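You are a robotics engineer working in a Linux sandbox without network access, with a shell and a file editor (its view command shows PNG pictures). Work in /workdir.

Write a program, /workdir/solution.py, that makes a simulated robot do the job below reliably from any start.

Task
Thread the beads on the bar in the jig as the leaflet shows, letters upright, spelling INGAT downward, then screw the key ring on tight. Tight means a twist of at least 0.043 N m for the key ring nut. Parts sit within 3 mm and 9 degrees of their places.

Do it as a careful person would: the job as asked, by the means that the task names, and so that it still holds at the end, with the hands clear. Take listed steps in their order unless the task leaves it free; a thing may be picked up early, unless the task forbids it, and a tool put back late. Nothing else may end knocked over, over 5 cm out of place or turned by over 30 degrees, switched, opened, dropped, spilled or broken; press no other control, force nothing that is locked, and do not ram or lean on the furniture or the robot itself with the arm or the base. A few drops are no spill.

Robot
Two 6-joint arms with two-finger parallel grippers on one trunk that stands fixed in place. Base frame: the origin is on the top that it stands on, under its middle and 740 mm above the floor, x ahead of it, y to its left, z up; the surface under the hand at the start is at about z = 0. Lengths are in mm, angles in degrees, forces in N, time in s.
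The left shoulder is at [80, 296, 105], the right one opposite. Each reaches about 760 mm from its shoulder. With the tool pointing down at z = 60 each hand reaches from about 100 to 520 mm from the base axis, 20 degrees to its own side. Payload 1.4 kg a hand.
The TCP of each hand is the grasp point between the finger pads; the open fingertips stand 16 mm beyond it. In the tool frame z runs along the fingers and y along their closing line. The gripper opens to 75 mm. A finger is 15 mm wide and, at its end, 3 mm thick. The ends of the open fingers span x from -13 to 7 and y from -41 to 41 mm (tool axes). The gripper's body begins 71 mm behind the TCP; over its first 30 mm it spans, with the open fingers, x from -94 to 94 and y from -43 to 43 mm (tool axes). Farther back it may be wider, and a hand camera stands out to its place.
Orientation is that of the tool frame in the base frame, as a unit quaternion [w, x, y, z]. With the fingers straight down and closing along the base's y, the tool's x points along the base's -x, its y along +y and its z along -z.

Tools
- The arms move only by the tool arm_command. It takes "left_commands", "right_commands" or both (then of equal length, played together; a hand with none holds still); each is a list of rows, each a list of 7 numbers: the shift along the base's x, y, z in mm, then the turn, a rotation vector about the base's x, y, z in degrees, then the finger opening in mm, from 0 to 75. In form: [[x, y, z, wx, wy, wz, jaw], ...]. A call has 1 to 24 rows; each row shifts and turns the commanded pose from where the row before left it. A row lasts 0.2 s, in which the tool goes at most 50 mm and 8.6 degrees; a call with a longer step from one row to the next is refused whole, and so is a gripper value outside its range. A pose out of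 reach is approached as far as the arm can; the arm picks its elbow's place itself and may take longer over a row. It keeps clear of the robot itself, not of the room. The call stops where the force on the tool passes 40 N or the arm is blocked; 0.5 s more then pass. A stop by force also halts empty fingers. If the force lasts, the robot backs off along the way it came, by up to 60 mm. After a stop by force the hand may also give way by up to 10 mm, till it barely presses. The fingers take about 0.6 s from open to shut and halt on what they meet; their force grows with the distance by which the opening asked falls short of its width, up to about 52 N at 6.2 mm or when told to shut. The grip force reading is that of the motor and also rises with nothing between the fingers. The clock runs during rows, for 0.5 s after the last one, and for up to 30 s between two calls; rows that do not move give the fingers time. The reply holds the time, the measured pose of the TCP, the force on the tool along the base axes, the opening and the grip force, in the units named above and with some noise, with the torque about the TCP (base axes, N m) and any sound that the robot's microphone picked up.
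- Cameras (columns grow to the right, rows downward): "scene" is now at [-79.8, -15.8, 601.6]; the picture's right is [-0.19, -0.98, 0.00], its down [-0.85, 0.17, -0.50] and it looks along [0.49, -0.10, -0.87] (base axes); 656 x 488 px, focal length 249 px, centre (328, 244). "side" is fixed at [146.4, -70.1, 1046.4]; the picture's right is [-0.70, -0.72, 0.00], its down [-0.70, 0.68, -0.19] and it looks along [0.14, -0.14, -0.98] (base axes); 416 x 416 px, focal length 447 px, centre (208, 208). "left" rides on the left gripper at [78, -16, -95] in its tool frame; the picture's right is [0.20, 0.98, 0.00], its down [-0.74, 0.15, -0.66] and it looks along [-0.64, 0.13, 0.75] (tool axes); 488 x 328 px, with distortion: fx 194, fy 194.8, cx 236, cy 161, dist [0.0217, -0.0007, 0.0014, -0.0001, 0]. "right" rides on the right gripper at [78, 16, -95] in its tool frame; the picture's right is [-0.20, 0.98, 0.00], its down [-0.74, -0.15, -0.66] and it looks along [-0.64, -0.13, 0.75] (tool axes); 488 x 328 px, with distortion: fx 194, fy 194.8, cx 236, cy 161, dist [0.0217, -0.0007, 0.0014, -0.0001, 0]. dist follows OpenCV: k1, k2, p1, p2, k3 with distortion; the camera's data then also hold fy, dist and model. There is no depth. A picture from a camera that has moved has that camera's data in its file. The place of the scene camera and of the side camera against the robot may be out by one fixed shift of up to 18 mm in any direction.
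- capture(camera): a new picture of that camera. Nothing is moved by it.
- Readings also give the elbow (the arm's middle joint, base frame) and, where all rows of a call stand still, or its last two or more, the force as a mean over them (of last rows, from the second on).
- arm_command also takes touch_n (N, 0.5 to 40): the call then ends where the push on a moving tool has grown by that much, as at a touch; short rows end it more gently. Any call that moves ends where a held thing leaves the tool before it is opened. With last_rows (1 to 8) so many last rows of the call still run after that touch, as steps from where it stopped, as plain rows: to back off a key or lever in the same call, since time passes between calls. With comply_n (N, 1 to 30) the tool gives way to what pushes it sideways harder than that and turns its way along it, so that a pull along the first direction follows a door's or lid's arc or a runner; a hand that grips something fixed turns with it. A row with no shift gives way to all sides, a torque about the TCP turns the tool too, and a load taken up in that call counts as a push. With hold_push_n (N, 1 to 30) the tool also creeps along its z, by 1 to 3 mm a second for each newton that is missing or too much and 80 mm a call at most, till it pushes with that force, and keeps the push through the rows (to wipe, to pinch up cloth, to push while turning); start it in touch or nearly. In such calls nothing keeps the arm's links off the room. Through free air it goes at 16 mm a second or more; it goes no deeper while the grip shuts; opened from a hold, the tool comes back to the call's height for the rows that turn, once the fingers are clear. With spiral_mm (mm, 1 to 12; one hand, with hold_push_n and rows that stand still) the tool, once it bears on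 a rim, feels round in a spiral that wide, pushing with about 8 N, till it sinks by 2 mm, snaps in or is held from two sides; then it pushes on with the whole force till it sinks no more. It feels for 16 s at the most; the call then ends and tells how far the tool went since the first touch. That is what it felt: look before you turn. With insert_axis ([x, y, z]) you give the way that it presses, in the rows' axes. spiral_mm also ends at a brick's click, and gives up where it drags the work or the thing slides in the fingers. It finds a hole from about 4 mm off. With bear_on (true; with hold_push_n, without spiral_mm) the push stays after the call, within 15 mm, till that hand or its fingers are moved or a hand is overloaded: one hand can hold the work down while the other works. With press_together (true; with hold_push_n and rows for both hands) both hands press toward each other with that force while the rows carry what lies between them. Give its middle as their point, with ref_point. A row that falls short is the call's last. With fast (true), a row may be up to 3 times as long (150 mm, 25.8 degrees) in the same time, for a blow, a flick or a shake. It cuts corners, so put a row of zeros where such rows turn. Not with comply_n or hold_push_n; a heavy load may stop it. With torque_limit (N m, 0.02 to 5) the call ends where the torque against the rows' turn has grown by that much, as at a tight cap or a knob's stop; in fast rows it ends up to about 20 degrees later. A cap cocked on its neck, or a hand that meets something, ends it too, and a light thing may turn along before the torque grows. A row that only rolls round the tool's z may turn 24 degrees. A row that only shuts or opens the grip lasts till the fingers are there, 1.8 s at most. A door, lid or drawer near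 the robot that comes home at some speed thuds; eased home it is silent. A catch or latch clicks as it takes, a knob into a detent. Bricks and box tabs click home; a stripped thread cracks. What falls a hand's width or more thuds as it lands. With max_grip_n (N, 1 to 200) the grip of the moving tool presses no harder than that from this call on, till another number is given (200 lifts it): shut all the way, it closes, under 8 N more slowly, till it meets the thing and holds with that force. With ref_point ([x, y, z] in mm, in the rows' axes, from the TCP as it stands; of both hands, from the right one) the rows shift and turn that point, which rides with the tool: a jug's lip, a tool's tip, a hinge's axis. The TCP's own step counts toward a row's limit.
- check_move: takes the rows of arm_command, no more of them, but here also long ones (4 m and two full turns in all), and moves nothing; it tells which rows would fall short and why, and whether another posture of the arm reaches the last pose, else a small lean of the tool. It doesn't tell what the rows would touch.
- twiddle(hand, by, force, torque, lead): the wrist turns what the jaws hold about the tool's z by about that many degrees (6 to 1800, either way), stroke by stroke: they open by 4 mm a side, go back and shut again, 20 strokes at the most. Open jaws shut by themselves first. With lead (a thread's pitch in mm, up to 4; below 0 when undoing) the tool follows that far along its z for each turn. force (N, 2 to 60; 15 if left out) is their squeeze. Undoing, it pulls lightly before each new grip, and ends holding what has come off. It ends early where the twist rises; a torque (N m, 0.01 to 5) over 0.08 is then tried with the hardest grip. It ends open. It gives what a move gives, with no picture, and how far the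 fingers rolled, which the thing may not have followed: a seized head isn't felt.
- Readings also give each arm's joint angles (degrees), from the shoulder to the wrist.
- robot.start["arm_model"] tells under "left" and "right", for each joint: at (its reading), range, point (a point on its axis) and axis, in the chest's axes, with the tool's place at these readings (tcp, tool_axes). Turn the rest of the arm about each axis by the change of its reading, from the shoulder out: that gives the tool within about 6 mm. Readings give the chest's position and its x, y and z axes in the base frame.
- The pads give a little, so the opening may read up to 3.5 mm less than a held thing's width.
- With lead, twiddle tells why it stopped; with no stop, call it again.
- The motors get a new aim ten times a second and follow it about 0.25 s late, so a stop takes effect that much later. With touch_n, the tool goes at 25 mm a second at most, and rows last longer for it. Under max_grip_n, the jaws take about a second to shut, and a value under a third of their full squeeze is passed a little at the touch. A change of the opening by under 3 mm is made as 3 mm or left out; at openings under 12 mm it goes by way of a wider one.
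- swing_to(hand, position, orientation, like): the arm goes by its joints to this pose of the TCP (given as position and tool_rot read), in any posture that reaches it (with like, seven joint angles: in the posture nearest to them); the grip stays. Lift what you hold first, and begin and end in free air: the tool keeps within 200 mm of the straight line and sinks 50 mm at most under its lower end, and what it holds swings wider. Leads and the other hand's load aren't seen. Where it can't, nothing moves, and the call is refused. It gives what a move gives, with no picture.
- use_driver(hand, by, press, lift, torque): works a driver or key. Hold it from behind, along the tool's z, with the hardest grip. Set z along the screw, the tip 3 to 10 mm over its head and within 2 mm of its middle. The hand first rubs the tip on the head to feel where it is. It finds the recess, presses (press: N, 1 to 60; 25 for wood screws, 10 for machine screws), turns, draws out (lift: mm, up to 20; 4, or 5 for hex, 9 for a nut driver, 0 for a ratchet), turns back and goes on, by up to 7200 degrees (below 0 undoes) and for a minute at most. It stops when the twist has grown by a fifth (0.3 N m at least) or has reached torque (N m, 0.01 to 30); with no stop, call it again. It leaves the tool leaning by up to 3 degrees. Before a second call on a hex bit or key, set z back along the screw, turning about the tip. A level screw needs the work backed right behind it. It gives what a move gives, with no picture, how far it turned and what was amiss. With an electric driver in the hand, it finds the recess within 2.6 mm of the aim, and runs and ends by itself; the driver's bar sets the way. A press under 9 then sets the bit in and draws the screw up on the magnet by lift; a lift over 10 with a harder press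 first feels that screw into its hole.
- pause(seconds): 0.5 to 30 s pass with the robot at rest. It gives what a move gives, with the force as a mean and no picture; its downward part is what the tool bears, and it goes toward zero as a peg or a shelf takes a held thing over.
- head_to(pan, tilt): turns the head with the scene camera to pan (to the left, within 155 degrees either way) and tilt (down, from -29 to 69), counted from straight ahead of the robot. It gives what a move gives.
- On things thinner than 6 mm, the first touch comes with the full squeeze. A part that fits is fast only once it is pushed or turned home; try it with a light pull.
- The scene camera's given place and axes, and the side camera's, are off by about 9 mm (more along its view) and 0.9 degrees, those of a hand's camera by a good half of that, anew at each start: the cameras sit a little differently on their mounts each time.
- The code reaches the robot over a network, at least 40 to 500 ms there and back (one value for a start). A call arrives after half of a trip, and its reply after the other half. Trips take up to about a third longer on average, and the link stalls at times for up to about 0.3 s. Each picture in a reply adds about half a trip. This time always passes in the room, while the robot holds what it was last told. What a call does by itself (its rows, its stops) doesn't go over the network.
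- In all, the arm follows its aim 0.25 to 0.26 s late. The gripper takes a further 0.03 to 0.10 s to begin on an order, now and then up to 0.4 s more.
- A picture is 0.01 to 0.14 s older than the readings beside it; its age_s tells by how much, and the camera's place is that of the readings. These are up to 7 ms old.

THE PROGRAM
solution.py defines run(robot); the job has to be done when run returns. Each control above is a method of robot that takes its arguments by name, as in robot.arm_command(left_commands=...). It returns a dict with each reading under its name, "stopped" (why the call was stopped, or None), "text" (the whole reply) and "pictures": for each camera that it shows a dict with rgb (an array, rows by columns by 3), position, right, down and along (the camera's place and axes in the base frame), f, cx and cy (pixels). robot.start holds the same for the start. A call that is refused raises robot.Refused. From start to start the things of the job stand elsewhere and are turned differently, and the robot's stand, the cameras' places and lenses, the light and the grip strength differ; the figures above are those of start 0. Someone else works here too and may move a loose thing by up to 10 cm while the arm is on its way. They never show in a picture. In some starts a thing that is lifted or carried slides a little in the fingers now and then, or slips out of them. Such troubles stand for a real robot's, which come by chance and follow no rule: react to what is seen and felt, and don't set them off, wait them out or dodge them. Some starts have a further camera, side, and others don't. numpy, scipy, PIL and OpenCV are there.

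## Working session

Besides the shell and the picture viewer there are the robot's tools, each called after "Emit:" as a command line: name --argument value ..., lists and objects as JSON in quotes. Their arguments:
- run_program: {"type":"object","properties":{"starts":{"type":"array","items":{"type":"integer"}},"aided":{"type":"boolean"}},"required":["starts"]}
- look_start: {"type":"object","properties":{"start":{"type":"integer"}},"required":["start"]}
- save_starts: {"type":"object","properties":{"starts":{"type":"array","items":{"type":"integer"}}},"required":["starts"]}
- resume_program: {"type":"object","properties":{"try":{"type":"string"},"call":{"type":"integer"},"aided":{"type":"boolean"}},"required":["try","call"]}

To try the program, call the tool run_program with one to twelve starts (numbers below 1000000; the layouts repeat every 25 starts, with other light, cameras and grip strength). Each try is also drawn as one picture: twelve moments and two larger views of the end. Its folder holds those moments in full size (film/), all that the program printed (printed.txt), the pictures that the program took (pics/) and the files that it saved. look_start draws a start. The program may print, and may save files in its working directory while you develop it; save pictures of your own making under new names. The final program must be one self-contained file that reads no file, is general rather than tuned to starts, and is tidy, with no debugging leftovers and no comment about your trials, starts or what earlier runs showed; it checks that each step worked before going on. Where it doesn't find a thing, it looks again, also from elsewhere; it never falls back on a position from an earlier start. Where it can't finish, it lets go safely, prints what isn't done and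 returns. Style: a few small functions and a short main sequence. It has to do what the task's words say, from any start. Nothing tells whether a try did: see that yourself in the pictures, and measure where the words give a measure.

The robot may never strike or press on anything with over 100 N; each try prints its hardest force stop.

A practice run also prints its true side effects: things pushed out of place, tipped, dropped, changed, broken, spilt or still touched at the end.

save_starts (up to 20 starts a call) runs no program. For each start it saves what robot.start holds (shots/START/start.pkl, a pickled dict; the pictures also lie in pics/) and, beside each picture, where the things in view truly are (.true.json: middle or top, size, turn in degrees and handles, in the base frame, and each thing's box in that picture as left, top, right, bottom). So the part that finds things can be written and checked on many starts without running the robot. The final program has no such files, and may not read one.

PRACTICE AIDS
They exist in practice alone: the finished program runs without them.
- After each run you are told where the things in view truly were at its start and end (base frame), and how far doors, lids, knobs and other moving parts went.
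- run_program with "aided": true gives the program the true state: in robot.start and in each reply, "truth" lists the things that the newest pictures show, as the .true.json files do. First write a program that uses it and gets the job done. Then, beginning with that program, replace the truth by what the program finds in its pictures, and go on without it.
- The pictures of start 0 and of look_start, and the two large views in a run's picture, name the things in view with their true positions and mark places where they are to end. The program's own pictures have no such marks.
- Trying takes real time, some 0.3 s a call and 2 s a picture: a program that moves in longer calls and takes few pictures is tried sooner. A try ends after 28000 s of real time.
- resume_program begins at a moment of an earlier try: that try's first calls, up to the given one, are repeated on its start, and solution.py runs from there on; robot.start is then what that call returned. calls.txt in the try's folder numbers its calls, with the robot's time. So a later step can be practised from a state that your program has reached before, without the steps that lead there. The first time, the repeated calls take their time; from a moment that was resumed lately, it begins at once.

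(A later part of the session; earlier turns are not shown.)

Emit:
resume_program --try "010_start10" --call 268 --aided true

```text
start 10: the program ran to its end; ended at 381 s after 75 calls; force stops 0; side effects: none; picture: runs/011_start10/film.png
truly, at the start (base frame, mm): red flower bead middle [378.0, -112.0, 15.0], turned 99.0 degrees; purple letter bead middle [210.0, -18.0, 15.0], turned 92.0 degrees; blue letter bead middle [380.0, -320.0, 15.0], turned 122.0 degrees; green letter bead middle [341.0, -45.0, 15.0], turned -169.0 degrees; yellow letter bead middle [337.0, -103.0, 15.0], turned -157.0 degrees; pink letter bead middle [101.0, -12.0, 15.0], turned -141.0 degrees; white round bead middle [206.0, -124.0, 15.0], turned -169.0 degrees; key ring nut middle [314.0, -264.0, 15.0], turned -64.0 degrees; teal letter bead middle [477.0, -237.0, 15.0], turned -55.0 degrees; charm bar middle [318.0, -170.0, 76.0], turned -45.0 degrees; bead board middle [332.0, -156.0, 15.0], turned -45.0 degrees; orange letter bead middle [301.0, -53.0, 15.0], turned -48.0 degrees; bead charm leaflet middle [543.0, -21.0, 133.0], turned -47.0 degrees
truly, at the end (base frame, mm): red flower bead middle [322.0, -169.0, 42.0], turned 16.0 degrees; purple letter bead middle [322.0, -168.0, 56.0], turned 45.0 degrees; blue letter bead middle [321.0, -169.0, 70.0], turned 137.0 degrees; green letter bead middle [321.0, -169.0, 84.0], turned -134.0 degrees; yellow letter bead middle [321.0, -169.0, 98.0], turned 134.0 degrees; pink letter bead middle [322.0, -168.0, 112.0], turned -136.0 degrees; white round bead middle [321.0, -169.0, 126.0], turned 134.0 degrees; key ring nut middle [417.0, -274.0, 15.0], turned 14.0 degrees; teal letter bead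 middle [481.0, -235.0, 15.0], turned -55.0 degrees; charm bar middle [322.0, -169.0, 76.0], turned -44.0 degrees; bead board middle [336.0, -155.0, 15.0], turned -45.0 degrees; orange letter bead middle [303.0, -52.0, 15.0], turned -48.0 degrees; bead charm leaflet middle [543.0, -21.0, 133.0], turned -47.0 degrees
g nut', 'centre': [253.0, -47.0, 65.0], 'size': [24.0, 14.0, 38.0], 'yaw': 79.0, 'tilt': 46, 'foot_top_z': [44.0, 85.0]}
down tcp [-147.74   13.74   26.81] jaw 13.0 14.7 F [0.6, -0.4, 0.5] T [0.0, 0.04, 0.03] None []
{'name': 'key ring nut', 'centre': [256.0, -49.0, 27.0], 'size': [24.0, 14.0, 38.0], 'yaw': 80.0, 'tilt': 45, 'foot_top_z': [7.0, 48.0]}
{'name': 'key ring nut', 'centre': [269.0, -56.0, 15.0], 'size': [24.0, 14.0, 38.0], 'yaw': 61.0, 'tilt': 90, 'foot_top_z': [5.0, 25.0]}
plan 11.999999988892787 0.17299389839172363 [-0.65 -0.28  0.71] [-240.97  -34.42   18.9 ]
grip tcp [-125.9    23.01   26.96] jaw 13.2 14.3 F [0.4, -0.8, 1.9] T [-0.02, 0.03, 0.0] None []
{'name': 'key ring nut', 'centre': [132.0, -8.0, 66.0], 'size': [24.0, 14.0, 38.0], 'yaw': -123.0, 'tilt': 48, 'foot_top_z': [46.0, 86.0]}
down tcp [-235.22  -32.26   28.67] jaw 13.2 14.9 F [0.2, -0.9, 0.1] T [0.02, 0.01, -0.01] None []
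{'name': 'key ring nut', 'centre': [128.0, -7.0, 27.0], 'size': [24.0, 14.0, 38.0], 'yaw': -121.0, 'tilt': 48, 'foot_top_z': [7.0, 48.0]}
{'name': 'key ring nut', 'centre': [118.0, -4.0, 15.0], 'size': [24.0, 14.0, 38.0], 'yaw': -100.0, 'tilt': 90, 'foot_top_z': [5.0, 25.0]}
plan -18.000000000000004 0.17060446739196777 [ 0.72 -0.69 -0.  ] [121.09 -35.04  16.  ]
grip tcp [-243.32  -32.54   25.94] jaw 13.2 13.6 F [-0.1, -0.5, 0.2] T [-0.03, 0.03, 0.01] None []
{'name': 'key ring nut', 'centre': [390.0, -274.0, 52.0], 'size': [24.0, 14.0, 38.0], 'yaw': 1.0, 'tilt': 91, 'foot_top_z': [42.0, 62.0]}
down tcp [114.77 -30.04  26.1 ] jaw 13.2 13.7 F [0.7, 0.9, 0.6] T [0.01, 0.0, -0.01] None []
{'name': 'key ring nut', 'centre': [393.0, -280.0, 15.0], 'size': [24.0, 14.0, 38.0], 'yaw': 1.0, 'tilt': 91, 'foot_top_z': [5.0, 25.0]}
{'name': 'key ring nut', 'centre': [393.0, -280.0, 15.0], 'size': [24.0, 14.0, 38.0], 'yaw': 1.0, 'tilt': 90, 'foot_top_z': [5.0, 25.0]}
checkpoint stood clock 373.9
[-119. -119.]
Traceback (most recent call last):
  File "solution.py", line 793, in run
    try: main(r)
         ~~~~^^^
  File "solution.py", line 853, in main
    b.travel(a,a.joints(shifted(T,HOVER)));a.look();a.glide(shifted(T,7*Z));a.look()
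    ~~~~~~~~^^^^^^^^^^^^^^^^^^^^^^^^^^^^^^
  File "solution.py", line 637, in travel
    raise Trouble("the %s arm was stopped: %s" % (arm.side, arm.reply["stopped"]))
<run_path>.Trouble: the right arm was stopped: stopped in row 6 (right hand): the arm was blocked (forearm on something outside); the commanded pose is now the measured one
```

```bash
cd /workdir && ls -la && wc -l src/*.py dev/*.py && cat src/00_head.py src/10_kin.py
```

```text
total 592
drwxr-xr-x  9 agent agent   4096 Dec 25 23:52 .
drwxr-xr-x 22 root  root    4096 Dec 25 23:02 ..
-rw-r--r--  1 agent agent    700 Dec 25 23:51 a1.py
-rw-r--r--  1 agent agent   1762 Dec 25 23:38 a2.py
-rw-r--r--  1 agent agent    403 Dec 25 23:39 a3.py
-rw-r--r--  1 agent agent    226 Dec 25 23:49 a4.py
-rw-r--r--  1 agent agent    658 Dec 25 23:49 a5.py
-rw-r--r--  1 agent agent    409 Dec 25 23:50 a6.py
drwxr-xr-x  2 agent agent   4096 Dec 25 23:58 dev
-rw-r--r--  1 agent agent   2148 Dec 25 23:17 f1.py
-rw-r--r--  1 agent agent   1686 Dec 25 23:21 f2.py
-rw-r--r--  1 agent agent   1068 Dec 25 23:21 f3.py
-rw-r--r--  1 agent agent   2040 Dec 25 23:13 g1.py
-rw-r--r--  1 agent agent   3091 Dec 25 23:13 g2.py
-rw-r--r--  1 agent agent   2025 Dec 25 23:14 g3.py
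-rw-r--r--  1 agent agent   3896 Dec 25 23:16 g4.py
-rw-r--r--  1 agent agent   3225 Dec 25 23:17 g5.py
-rw-r--r--  1 agent agent   1530 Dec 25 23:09 k1.py
-rw-r--r--  1 agent agent  38032 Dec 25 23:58 lib.py
-rwxr-xr-x  1 agent agent    272 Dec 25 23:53 mk.sh
drwxr-xr-x  2 agent agent   4096 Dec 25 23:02 pics
drwxr-xr-x 14 agent agent   4096 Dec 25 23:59 runs
drwxr-xr-x 28 agent agent   4096 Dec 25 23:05 shots
-rw-r--r--  1 agent agent 429206 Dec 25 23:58 solution.py
drwxr-xr-x  2 agent agent   4096 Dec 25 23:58 src
drwxr-xr-x  3 agent agent   4096 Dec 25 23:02 start0
-rw-r--r--  1 agent agent   1263 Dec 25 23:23 t1.py
-rw-r--r--  1 agent agent    748 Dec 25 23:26 t2.py
-rw-r--r--  1 agent agent    664 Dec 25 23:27 t3.py
-rw-r--r--  1 agent agent   1758 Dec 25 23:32 t4.py
-rw-r--r--  1 agent agent    955 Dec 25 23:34 t5.py
-rw-r--r--  1 agent agent    965 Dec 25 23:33 t6.py
-rw-r--r--  1 agent agent    770 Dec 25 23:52 t7.py
drwxr-xr-x  2 agent agent   4096 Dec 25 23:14 tmp
-rw-r--r--  1 agent agent   1742 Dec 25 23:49 tools.py
   92 src/00_head.py
   62 src/10_kin.py
  228 src/20_view.py
  171 src/30_arm.py
   95 src/40_bench.py
   69 src/50_parts.py
   57 src/70_moves.py
   44 dev/base0.py
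   16 dev/e2.py
   23 dev/e3.py
   15 dev/e4.py
   52 dev/e5.py
   28 dev/e6.py
   56 dev/harness.py
 1008 total
"""Threads the charm's beads on the bar in the jig and screws the key ring on.

The grid on the bead board gives each hand picture its true pose. From such pictures the
arms are calibrated, and all places are kept in the board's frame (mm; z = 0 on the table,
y toward the leaflet). A pose is a 4 x 4 matrix.
"""
import itertools

import cv2
import numpy as np
from numpy.linalg import inv, norm
from scipy.optimize import least_squares, minimize
from scipy.spatial.distance import cdist
from scipy.spatial.transform import Rotation

X, Y, Z = np.eye(3)
BOARD_HALF, BOARD_TOP = np.array([280.0, 115.0]), 8.0
JIG_HALF, JIG_TOP = np.array([35.0, 25.0]), 30.0
BAR, BAR_TOP = np.array([0.0, -20.0]), 142.0
FOOT_TOP, BEAD = 35.0, 14.0
CUSHION, WALL = np.array([220.0, -45.0]), 385.0
LEAFLET_HALF, LEAFLET_DEPTH, LEAFLET_HEIGHT = 210.0, 135.0, 265.0


class Trouble(Exception):
    """A step did not work out."""


# ---------------------------------------------------------------- geometry

def pose(rot=np.eye(3), at=(0, 0, 0)):
    rot, at = np.asarray(rot, float), np.asarray(at, float)
    out = np.zeros(np.broadcast_shapes(rot.shape[:-2], at.shape[:-1]) + (4, 4))
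    out[..., :3, :3], out[..., :3, 3], out[..., 3, 3] = rot, at, 1
    return out


def turn(vector):
    """The rotation matrices of rotation vectors in degrees."""
    vector = np.asarray(vector, float)
    rots = Rotation.from_rotvec(np.radians(vector.reshape(-1, 3))).as_matrix()
    return rots.reshape(vector.shape + (3,))


def spin(axis, degrees):
    return turn(np.multiply.outer(degrees, axis))


def turn_of(frames):
    """The rotation vectors of poses or rotation matrices, in degrees."""
    rots = Rotation.from_matrix(frames[..., :3, :3].reshape(-1, 3, 3))
    return rots.as_rotvec(degrees=True).reshape(frames.shape[:-2] + (3,))


def shifted(frames, by):
    return pose(frames[..., :3, :3], frames[..., :3, 3] + by)


def change(old, new):
    """Shift and turn from one pose to another, as in a row of arm_command."""
    return np.concatenate([(new - old)[..., :3, 3], turn_of(new @ inv(old))], -1)


def moved(frames, by):
    """Poses after such a change."""
    return pose(turn(by[..., 3:]) @ frames[..., :3, :3], frames[..., :3, 3] + by[..., :3])


def apply(frames, points):
    at = frames[..., :3, 3] if np.ndim(points) == 1 else frames[..., None, :3, 3]
    return np.asarray(points, float) @ frames[..., :3, :3].swapaxes(-1, -2) + at


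def span(low, high, step):
    return np.linspace(low, high, int(np.ceil(abs(high - low) / step)) + 1)


def lattice(*axes):
    return np.stack(np.meshgrid(*axes, indexing="ij"), -1).reshape(-1, len(axes)).astype(float)


def outline(half, step):
    """Points along a level rectangle's sides, and their outward normals."""
    points, normals = [], []
    for axis, sign in itertools.product((0, 1), (1, -1)):
        normal, along = sign * np.eye(3)[axis], np.eye(3)[1 - axis]
        for s in span(3 - half[1 - axis], half[1 - axis] - 3, step):
            points.append(normal * half[axis] + along * s)
            normals.append(normal)
    return np.array(points), np.array(normals)


# ---------------------------------------------------------------- kinematics

UPPER_ARM, FOREARM, CROOK, WRIST_DROP = 264.0, 252.24, 13.76, 74.0
SHOULDER, WRIST = np.array([20.0, 0, 105]), np.array([-44.0, 0, -166.25])
DOWN = np.diag([-1.0, 1, -1])
LOW_STOP = np.array([-148.0, -88, 2, -88, -88, -118])
HIGH_STOP = np.array([148.0, 118, 175, 88, 88, 118])


def skeleton(q):
    """Shoulder, elbow, forearm's end and wrist in the frame of the arm's foot."""
    lean = np.radians(np.cumsum(q[..., 1:4], -1) - [0, CROOK, 0])
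    links = np.stack([np.sin(lean), 0 * lean, np.cos(lean)], -1) * [[UPPER_ARM], [FOREARM], [WRIST_DROP]]
    points = SHOULDER + np.cumsum(np.concatenate([0 * links[..., :1, :], links], -2), -2)
    return points @ spin(Z, -q[..., 0])


def tool_of(q):
    """The tool's pose in the frame of the arm's foot."""
    rot = (spin(Z, q[..., 0]) @ spin(Y, q[..., 1:4].sum(-1) - 180) @ spin(X, -q[..., 4])
           @ spin(Z, -q[..., 5]) @ DOWN)
    return pose(rot, skeleton(q)[..., 3, :] - rot @ WRIST)


def joints_of(tool):
    """The joint angles for poses of the tool; far beyond the stops if out of reach."""
    wrist = apply(tool, WRIST)
    pan = np.arctan2(wrist[..., 1], wrist[..., 0])
    rot = spin(Z, -np.degrees(pan)) @ tool[..., :3, :3] @ DOWN
    pitch = np.arctan2(rot[..., 0, 2], rot[..., 2, 2])
    out = norm(wrist[..., :2], axis=-1) - SHOULDER[0] + WRIST_DROP * np.sin(pitch)
    up = wrist[..., 2] - SHOULDER[2] + WRIST_DROP * np.cos(pitch)
    cosine = (out ** 2 + up ** 2 - UPPER_ARM ** 2 - FOREARM ** 2) / (2 * UPPER_ARM * FOREARM)
    bend = np.arccos(np.clip(cosine, -1, 1))
    lift = np.arctan2(out, up) - np.arctan2(FOREARM * np.sin(bend), UPPER_ARM + FOREARM * np.cos(bend))
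    q = np.degrees(np.stack([pan, lift, bend, pitch - lift - bend + np.pi,
                             np.arcsin(np.clip(rot[..., 1, 2], -1, 1)),
                             np.arctan2(-rot[..., 1, 0], rot[..., 1, 1])], -1))
    return q + [0, 0, CROOK, -CROOK, 0, 0] - 999.0 * (cosine[..., None] > 0.98)


def leeway(q):
    """Degrees to the nearest stop, beyond what friction takes."""
    return np.minimum(q - LOW_STOP, HIGH_STOP - q).min(-1) - 1.5


def loads(q):
    """How much the arm's weight bears on each joint, roughly from -1 to 1."""
    lean = np.radians(np.cumsum(q[..., 1:4], -1))
    sine, sideways, none = np.sin(lean), np.radians(q[..., 4]), 0 * q[..., 0]
    hand = sine[..., 2] * (1 + np.cos(sideways)) / 2
    return np.stack([none, (sine[..., 0] + sine[..., 1]) / 2, sine[..., 1] + 0.3 * hand - 1, hand,
                     -np.sin(sideways) * np.cos(lean[..., 2]), none], -1)


def friction(q):
    """By how many degrees each joint trails its aim."""
    _, elbow, _, wrist = skeleton(q * [0, 1, 1, 1, 1, 1])[:, 0] - SHOULDER[0]
    return np.array([0.42, 0.15 + abs(0.0015 * elbow + 0.0029 * wrist),
                     0.2 + 0.0034 * abs(wrist - elbow), 1.0, 0.7, 0.9])
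```

```bash
cd /workdir && cat src/20_view.py src/30_arm.py
```

```text
# ---------------------------------------------------------------- pictures

class View:
    """A picture without distortion, and the pose of its camera."""

    def __init__(self, picture):
        self.lens = np.array([[picture["f"], 0, picture["cx"]],
                              [0, picture.get("fy", picture["f"]), picture["cy"]], [0, 0, 1.0]])
        rgb = picture["rgb"].astype(np.float32)
        if picture.get("dist") is not None:
            maps = cv2.initUndistortRectifyMap(self.lens, np.array(picture["dist"], float), None,
                                               self.lens, rgb.shape[1::-1], cv2.CV_32F)
            rgb = cv2.remap(rgb, *maps, cv2.INTER_CUBIC, borderMode=cv2.BORDER_REPLICATE)
        self.rgb = np.clip(rgb, 0, 255)
        self.grey = np.log(self.rgb.mean(2) + 8)
        self.hidden = np.zeros(self.grey.shape, bool)
        axes = np.array([picture["right"], picture["down"], picture["along"]]).T
        self.pose = pose(Rotation.from_matrix(axes).as_matrix(), picture["position"])

    def pixels(self, points):
        seen = (np.asarray(points, float) - self.pose[:3, 3]) @ self.pose[:3, :3] @ self.lens.T
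        return np.where(seen[..., 2:] > 5, seen[..., :2] / np.maximum(seen[..., 2:], 5), -9e3)

    def rays(self, pixels):
        """Directions in the camera's own axes."""
        pixels = np.asarray(pixels, float)
        return np.concatenate([pixels, np.ones_like(pixels[..., :1])], -1) @ inv(self.lens).T

    def on_level(self, pixels, height):
        way = self.rays(pixels) @ self.pose[:3, :3].T
        return self.pose[:3, 3] + way * (height - self.pose[2, 3]) / np.minimum(way[..., 2:], -1e-3)

    def hide(self, corners):
        """Marks the pixels that a convex body covers."""
        mask = self.hidden.astype(np.uint8)
        cv2.fillConvexPoly(mask, cv2.convexHull(np.round(self.pixels(corners)).astype(np.int32)), 1)
        self.hidden = mask > 0

    def sample(self, image, points):
        """The values of an image at points in space; NaN outside of the picture."""
        where = self.pixels(points).astype(np.float32)
        flat = np.resize(where.reshape(-1, 2), (-(-where.size // 2000), 1000, 2))
        values = cv2.remap(image, flat, None, cv2.INTER_LINEAR, borderValue=(np.nan,) * 4)
        return values.reshape(-1, *image.shape[2:])[:where.size // 2].reshape(
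            where.shape[:-1] + image.shape[2:])


def board_match(view, frames):
    """How well the edges of board and jig show, for each of some poses of the board."""
    image = np.where(view.hidden, np.nan, view.grey)

    def grey(points):
        return view.sample(image, apply(frames, points))

    edge, out = outline(BOARD_HALF, 5)
    around = np.fmax(grey(edge + 4 * out + BOARD_TOP * Z), grey(edge + 4 * out))
    score = np.nansum(np.clip(around - grey(edge - 4 * out + BOARD_TOP * Z), 0, 0.6), 1)
    edge, out = outline(JIG_HALF, 2.5)
    edge = edge + [*BAR, JIG_TOP]
    return score + np.nansum(np.clip(grey(edge - 4 * out) - grey(edge + 4 * out), 0, 0.6), 1)


def find_board(view):
    """The board's pose in the frame of the scene view, and how well it shows there."""
    step = 5.0
    xs, ys = span(-200, 900, step), span(-800, 800, step)
    top = view.sample(view.grey, lattice(xs, ys, [BOARD_TOP]).reshape(len(xs), len(ys), 3))
    middle = np.nanmean(np.nanpercentile(top, [15, 85]))
    bright = np.nan_to_num(np.clip((top - middle) / 0.3, -1, 1))
    cells = lattice(*[span(-340, 340, step)] * 2, [0])
    best = (-np.inf,)
    for yaw in range(0, 180, 3):
        gap = (np.abs(cells @ turn(Z * yaw))[:, :2] - BOARD_HALF).max(1)
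        kernel = 1.0 * ((gap > 0) & (gap < 25)) - 0.4 * (gap < 0)
        match = cv2.filter2D(bright, -1, kernel.reshape(137, 137), borderType=cv2.BORDER_CONSTANT)
        i, j = np.unravel_index(match.argmax(), match.shape)
        best = max(best, (match[i, j], xs[i], ys[j], yaw))
    _, x, y, yaw = best
    yaw += 180 * (turn(Z * yaw)[:2, 1] @ [x, y] < 0)
    found = np.array([x, y, 0, yaw])
    for reach in (12, 6, 3, 1.5):
        tries = found + lattice(*[np.linspace(-reach, reach, 5)] * 3, np.linspace(-1, 1, 5) * reach / 5)
        score = board_match(view, pose(spin(Z, tries[:, 3]), tries[:, :3]))
        found = tries[np.argsort(score)[-5:]].mean(0)
    return pose(turn(Z * found[3]), found[:3]), score.max()


def find_leaflet(view):
    """The pose of the middle of the leaflet's front edge; the view is in the board's frame."""
    blue = np.log(view.rgb[..., 2] + 8) - np.log(view.rgb[..., 0] + 8)
    up = np.array([0, LEAFLET_DEPTH, LEAFLET_HEIGHT])
    way = up / norm(up)
    foot = np.outer(span(-200, 200, 8), X)
    side = np.outer(span(0.05, 0.95, 0.03), up)
    edge = np.vstack([foot, foot + up, side + LEAFLET_HALF * X, side - LEAFLET_HALF * X])
    out = np.repeat([-way, way, X, -X], [len(foot), len(foot), len(side), len(side)], 0)

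    def match(tries):
        rots = spin(Z, -tries[:, 2])
        inner, outer = ((edge + s * out) @ rots + (tries * [1, 1, 0])[:, None] for s in (-4, 4))
        paper = view.sample(blue, inner) - view.sample(blue, outer)
        light = view.sample(view.grey, inner) - view.sample(view.grey, outer)
        return np.nansum(np.clip(paper, 0, 0.2) + np.clip(light, 0, 0.15), 1)

    tries = lattice(span(-200, 200, 8), span(125, 260, 5), span(-15, 15, 1.5))
    found = tries[np.concatenate([match(part) for part in np.array_split(tries, 20)]).argmax()]
    tries = found + lattice(span(-8, 8, 2), span(-5, 5, 1), span(-1.5, 1.5, 0.5))
    x, y, yaw = tries[np.argsort(match(tries))[-10:]].mean(0)
    return pose(turn(Z * yaw), (x, y, 0))


def grid_points(view):
    """Points on thin bright lines: their pixels, the lines' normals, strength and ground."""
    smooth = cv2.GaussianBlur(view.grey, (0, 0), 1.1)
    gx, gy, xx, yy, xy = (cv2.Sobel(smooth, -1, a, b, scale=(a + b) / 8)
                          for a, b in ((1, 0), (0, 1), (2, 0), (0, 2), (1, 1)))
    spread = np.hypot((xx - yy) / 2, xy)
    strength = spread - (xx + yy) / 2
    angle = np.arctan2(-2 * xy, yy - xx) / 2
    normal = np.dstack([np.cos(angle), np.sin(angle)])
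    offset = (gx * normal[..., 0] + gy * normal[..., 1]) / np.maximum(strength, 1e-6)
    ground = cv2.medianBlur(view.grey, 5)
    flat = cv2.morphologyEx(ground, cv2.MORPH_GRADIENT, np.ones((7, 7), np.uint8)) < 0.35
    good = flat & (abs(offset) < 0.55) & (strength > 0.005) & (spread > 0.3 * strength)
    good[:3] = good[view.hidden] = good[:, :3] = good[:, -3:] = False
    pixels = np.argwhere(good)[:, ::-1] + offset[good, None] * normal[good]
    return pixels, normal[good], strength[good], ground[good]


class GridFit:
    """Fits a view's pose to the board's 10 mm grid, from one patch outward."""
    ORIGIN = np.array([0.0, 5.0, BOARD_TOP])

    def __init__(self, view):
        pixels, normal, strength, ground = grid_points(view)
        self.start = shifted(view.pose, -self.ORIGIN)
        rays, places = view.rays(pixels), view.on_level(pixels, BOARD_TOP)
        across = np.c_[normal, -(normal * rays[:, :2]).sum(1)] @ view.pose[:3, :3].T
        slant = np.arctan2(abs(across[:, 1]), abs(across[:, 0])) - np.pi / 4
        depth = (places - view.pose[:3, 3]) @ view.pose[:3, 2]
        good = ((abs(places[:, :2]) < BOARD_HALF + 12).all(1) & (abs(slant) > 0.35)
                & (depth ** 2 < 3 * view.lens[0, 0] * self.start[2, 3]))
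        if good.sum() < 200:
            raise Trouble("no grid in view")
        good &= ground < np.percentile(ground[good], 30) + 0.5
        good &= strength >= np.sort(strength[good])[-3000:][0]
        self.rays, self.places = rays[good], (places[good] - self.ORIGIN)[:, :2]
        self.axis = (slant[good] > 0).astype(int)
        self.weight = np.minimum(strength[good] / np.percentile(strength[good], 75), 1) ** 2

    def step(self, camera, weight, scale, lines=None):
        way, index = self.rays @ camera[:3, :3].T, (np.arange(len(self.axis)), self.axis)
        reach = -way * camera[2, 3] / way[:, 2:]
        place = (reach + camera[:3, 3])[index]
        self.miss = (place + 5) % 10 - 5 if lines is None else place - lines
        slope = np.eye(3)[self.axis]
        slope[:, 2] = -way[index] / way[:, 2]
        jac = np.c_[slope, np.radians(np.cross(reach, slope))]
        weighted = jac.T * weight / (1 + (self.miss / scale) ** 2) ** 2
        self.firmness = weighted @ jac + np.diag([0.001] * 3 + [0.03] * 3)
        return moved(camera, -np.linalg.solve(self.firmness, weighted @ self.miss))

    def grow(self, seed):
        far = norm(self.places - seed, axis=1)
        lines, weight = np.zeros(len(far)), self.weight * (far < 30)
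        for axis in (0, 1):
            some = (self.axis == axis) & (far < 30)
            waves = lattice(*[np.linspace(-0.024, 0.024, 17)] * 2) + np.eye(2)[axis] / 10
            phases = waves @ (self.places[some] - seed).T
            sums = np.exp(2j * np.pi * phases) @ self.weight[some]
            count = phases[abs(sums).argmax()] - np.angle(sums[abs(sums).argmax()]) / 2 / np.pi
            lines[some] = 10 * (np.round(count) + np.round(seed[axis] / 10))
            weight[some] *= abs(count - np.round(count)) < 0.2
        camera = self.start
        for scale in (100, 100, 2):
            camera = self.step(camera, weight, scale, lines)
        for radius, scale in itertools.product((35, 45, 60, 80, 110, 150, 220, 600, 600), (1.5, 0.8)):
            camera = self.step(camera, self.weight * (far < radius), scale)
        hits = np.bincount(self.axis, self.weight * np.cos(self.miss * np.pi / 5), 2)
        return camera, (hits / (np.bincount(self.axis, self.weight, 2) + 10)).min()

    def solve(self):
        """The camera's pose, but for whole cells of the grid."""
        seeds = self.places[::max(1, len(self.places) // 60)]
        near = norm(self.places - seeds[:, None], axis=2) < 30
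        rich = np.minimum(near @ (self.weight * self.axis), near @ (self.weight * (1 - self.axis)))
        for _ in range(4):
            seed = seeds[rich.argmax()]
            rich[norm(seeds - seed, axis=1) < 30] = -1
            camera, score = self.grow(seed)
            if score > 0.75:
                cells = np.round((camera - self.start)[:2, 3] / 10)
                return shifted(camera, self.ORIGIN - [*cells * 10, 0])
        raise Trouble("the grid does not fit")


def fix_on_grid(view, doubt):
    """Sets the view's true pose, which lies about doubt mm from the present one.

    Gives the matrix that weighs an error of this pose, as a shift and a turn.
    """
    fit = GridFit(view)
    guess, view.pose = view.pose, fit.solve()
    shifts = 10 * lattice(*[span(-1, 1, 1 / (1 + doubt // 4))] * 2, [0]) * (1 + doubt // 4)
    score = board_match(view, pose(at=-shifts))
    score -= (norm(shifts + (view.pose - guess)[:3, 3] * [1, 1, 0], axis=1) / doubt) ** 2 / 2
    view.pose = shifted(view.pose, shifts[score.argmax()])
    miss = change(guess, view.pose)
    if score.max() - np.sort(score)[-2] < 3 or max(abs(miss[2]), 2 * norm(miss[3:])) > 4 * doubt:
        view.pose = guess
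        raise Trouble("the grid leaves the camera's place in doubt")
    return np.linalg.cholesky(inv(inv(fit.firmness) + np.diag([0.4] * 3 + [0.13] * 3) ** 2)).T


def find_fingertips(brightest):
    """The pixels of the open fingers' two tips, in the brightest of many grey pictures."""
    smooth = cv2.resize(brightest, None, fx=4, fy=4, interpolation=cv2.INTER_CUBIC)
    tips = []
    for left, right in ((150, 236), (236, 330)):
        patch = np.exp(smooth[400:800, 4 * left:4 * right])
        dark, bright = np.percentile(patch[-80:], 10), np.percentile(patch[:200], 20)
        labels = cv2.connectedComponents((patch < (dark + bright) / 2).astype(np.uint8))[1]
        rows, columns = np.nonzero(labels == np.bincount(labels[-1])[1:].argmax() + 1)
        end = rows < rows.min() + 8
        tips.append((np.array([columns[end].mean() + 4 * left, rows[end].mean() + 400]) - 1.5) / 4)
    return np.array(tips)


# ---------------------------------------------------------------- arms

FINGERTIPS = np.array([[5.7, -39.05, 16], [5.7, 39.05, 16]])
FINGER = np.array([[-6, 0, 17], [7, 0, 17], [7, 4, 17], [-6, 4, 17],
                   [-60, 0, -62], [14, 0, -62], [14, 34, -62], [-60, 34, -62.0]])
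RAIL = lattice([-60, 16], [-75, 75], [-60, -85])
MIRROR = np.array([[1, 1, 1, 1], [1, -1, 1, 1]])
FINGER_BALLS = np.array([[3.5, 1, 12.5, 3.5], [-3, 1, 12.5, 3.5], [2, 2, 2, 6], [-10, 2, 2, 6],
                         [1, 4, -13, 9], [-16, 4, -13, 9], [-1, 7, -33, 13], [-27, 7, -33, 13],
                         [-2, 17, -60, 18], [-30, 17, -58, 21], [-56, 16, -62, 18], [-80, 16, -68, 16]])
HAND_BALLS = np.array([[-24, 25, -82, 23], [-24, -25, -82, 23], [-66, 25, -86, 25], [-66, -25, -86, 25],
                       [-44, 0, -118, 33], [-44, 0, -166, 40], [0, 6, -116, 12], [25, 9, -115, 12],
                       [50, 12, -114, 12], [85, 16, -108, 21.0]])
LINK_SHARES = np.vstack([np.linspace(*np.eye(4)[i:i + 2], 6)[1:] for i in (0, 1)] + [[0, 0, 0.5, 0.5]])
USUAL_ERRORS = np.array([[0, 0, 0, 0, 0, 0], [0, 0, 0, 0, 0, 0], [0, 0.6, -0.6, 0.9, -0.6, 0], [0] * 6])
ERROR_SIZES = np.array([[20, 20, 10, 1, 1, 1], [0.5, 1, 1, 4, 1, 2], [0.5] * 6, [4, 4, 10, 0.5, 0.5, 0.5]])


class Arm:
    """One arm: its calibration, its camera, and moves that make up for the joints' friction."""

    def __init__(self, robot, side, board):
        self.robot, self.side = robot, side
        self.foot = pose(at=(60, 300 if side == "left" else -300, 0))
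        self.stand = inv(board) @ self.foot
        self.read(robot.start)
        self.aim, self.ways, self.stuck, self.jaw = self.q, np.zeros(6), np.zeros(6), 75.0
        self.eye = View(robot.start["pictures"][side])
        self.mount = inv(self.foot @ tool_of(self.q)) @ self.eye.pose
        self.errors, self.rest, self.fixes = USUAL_ERRORS, np.zeros(6), []
        self.brightest, self.tips = self.eye.grey, None

    def read(self, reply):
        rot = Rotation.from_quat(np.roll(reply[self.side + "_tool_rot"], -1)).as_matrix()
        self.q = joints_of(inv(self.foot) @ pose(rot, reply[self.side + "_position"]))
        self.opening, self.reply = reply[self.side + "_opening"], reply

    def model(self, q, errors):
        """The true poses of the tool, and the camera's in the tool's frame."""
        stand, offset, sag, mount = errors
        return (moved(self.stand, stand) @ tool_of(q + offset + sag * loads(q)),
                self.mount @ moved(np.eye(4), mount))

    def tool(self, q=None):
        return moved(self.model(self.q if q is None else q, self.errors)[0], self.rest)

    def camera(self, tools):
        return tools @ self.mount @ moved(np.eye(4), self.errors[3])

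    def joints(self, tools):
        stand, offset, sag, _ = self.errors
        q = joints_of(inv(moved(self.stand, stand)) @ moved(tools, -self.rest))
        return q - offset - sag * loads(q - offset)

    def heading(self, places):
        """The direction from the arm's foot to places, in degrees."""
        way = np.asarray(places)[..., :2] - self.stand[:2, 3]
        return np.degrees(np.arctan2(way[..., 1], way[..., 0]))

    def calibrate(self):
        """Fits the errors of stand, joints and camera mount to the fixed pictures."""
        q, cameras, weights = map(np.array, zip(*self.fixes[:15], *self.fixes[15:][-45:]))

        def misses(flat):
            tools, mount = self.model(q, flat.reshape(4, 6))
            tips = []
            if self.tips is not None:
                self.eye.pose = mount
                tips = (self.eye.pixels(FINGERTIPS) - self.tips).ravel()
            return np.r_[(weights @ change(tools @ mount, cameras)[..., None]).ravel(),
                         np.repeat(tips, 8), (flat - USUAL_ERRORS.ravel()) / ERROR_SIZES.ravel()]

        self.errors = least_squares(misses, self.errors.ravel(), loss="soft_l1", f_scale=2,
                                    x_scale=ERROR_SIZES.ravel(), ftol=1e-3).x.reshape(4, 6)

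    def look(self):
        """A picture by the hand's camera, in its true pose if the grid shows."""
        view = View(self.robot.capture(camera=self.side)["pictures"][self.side])
        view.pose = self.camera(np.eye(4))
        view.hide(RAIL)
        for sign in (1, -1):
            view.hide((FINGER + Y * self.opening / 2) * [1, sign, 1])
        if self.opening > 74:
            self.brightest = np.maximum(self.brightest, view.grey)
        view.pose = self.camera(self.tool())
        try:
            weight = fix_on_grid(view, max(2.0, 15 / (1 + len(self.fixes))))
        except Trouble:
            view.fixed = False
            return view
        if len(self.fixes) < 15 or abs(self.q - self.fixes[-1][0]).max() > 8:
            self.fixes.append((self.q, view.pose, weight))
            self.calibrate()
        tool, mount = self.model(self.q, self.errors)
        self.rest, view.fixed = change(tool, view.pose @ inv(mount)), True
        return view

    def send(self, path, step=30.0, **options):
        """Goes through joint angles, each joint's aim leading by what its friction takes."""
        aims, here, ways = [self.aim], self.q, np.zeros(6)
        for q in path:
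            way = np.sign(q - here) * (abs(q - here) > 0.02)
            aim = np.where(way, q + way * (friction(q) + self.stuck * (way == self.ways)), aims[-1])
            aim = np.clip(aim, LOW_STOP + 0.5, HIGH_STOP - 0.5)
            rough = np.diff(tool_of(np.linspace(aims[-1], aim, 9))[:, :3, 3], axis=0)
            count = max(norm(rough, axis=1).max() * 8 / step, abs(aim - aims[-1]).sum() / 8.4)
            aims += list(np.linspace(aims[-1], aim, int(count) + 2)[1:])
            ways, here = np.where(way, way, ways), q
        frames = tool_of(np.array(aims))
        rows = np.c_[change(frames[:-1], frames[1:]), np.full(len(aims) - 1, self.jaw)]
        before = self.q
        for first in range(0, len(rows), 24):
            self.read(self.robot.arm_command(
                **{self.side + "_commands": rows[first:first + 24].tolist()}, **options))
            if self.reply["stopped"]:
                self.aim, self.stuck = self.q, np.zeros(6)
                return False
        ran, slack = abs(self.q - before) > 0.12, friction(self.q)
        self.stuck = np.where(ran | (ways == 0), 0, np.minimum(self.stuck * (ways == self.ways) + 0.15, 0.9))
        self.aim = aims[-1] + 0.3 * (ran * abs(ways)) * (self.q + ways * slack - aims[-1])
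        self.aim, self.ways = np.clip(self.aim, self.q - slack - 1, self.q + slack + 1), ways
        return True

    def settle(self, target, allowed, frame=np.eye(4), tries=12):
        """Brings a frame that rides on the tool to within the allowed shifts and turns of a pose.

        Every joint that moves lands a little at random, so each try moves as few as will do.
        """
        for _ in range(tries):
            here = self.tool() @ frame
            miss = change(here, target) / allowed
            if norm(miss) < 1:
                return True
            effect = change(here, self.tool(self.q + np.eye(6)) @ frame) / allowed
            choices = lattice(*[[0, 1]] * 6)[1:]
            effects = choices[..., None] * effect
            steps = np.linalg.solve(effects @ effects.swapaxes(1, 2) + 0.02 * np.eye(6),
                                    (effects @ miss)[..., None])[..., 0]
            scatter = (0.1 + 0.15 * friction(self.q)) * norm(effect, axis=1)
            cost = norm(steps @ effect - miss, axis=1) ** 2 + choices @ scatter ** 2
            if not self.send([self.q + steps[cost.argmin()]], step=12):
                break
        return norm(change(self.tool() @ frame, target) / allowed) < 1


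    def glide(self, target, speed=8.0, **options):
        """Takes the tool in a straight line to a pose, by so many mm a row."""
        here = self.tool()
        way = change(here, target)
        count = int(max(norm(way[:3]) / speed, norm(way[3:]) / 6)) + 1
        path = self.joints(moved(here, np.outer(np.arange(1, count + 1) / count, way)))
        if leeway(path).min() < -4:
            raise Trouble("out of reach")
        return self.send(path, **options)

    def grip(self, jaw, force=15.0):
        """Sets the fingers' opening; gives the one that they reach."""
        self.jaw = float(jaw)
        self.read(self.robot.arm_command(**{self.side + "_commands": [[0.0] * 6 + [self.jaw]] * 2},
                                         max_grip_n=force))
        return self.opening

    def balls(self, q, jaw):
        """Centres and radii of balls that cover the arm; the first four cover the fingertips."""
        fingers = np.repeat(FINGER_BALLS + [0, jaw / 2, 0, 0], 2, 0) * np.tile(MIRROR, (len(FINGER_BALLS), 1))
        hand = np.vstack([fingers, HAND_BALLS * MIRROR[int(self.side == "left")]])
        bones = apply(moved(self.stand, self.errors[0]), LINK_SHARES @ skeleton(q))
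        return (np.concatenate([apply(self.tool(q), hand[:, :3]), bones], -2),
                np.r_[hand[:, 3], [45.0] * len(LINK_SHARES)])
```

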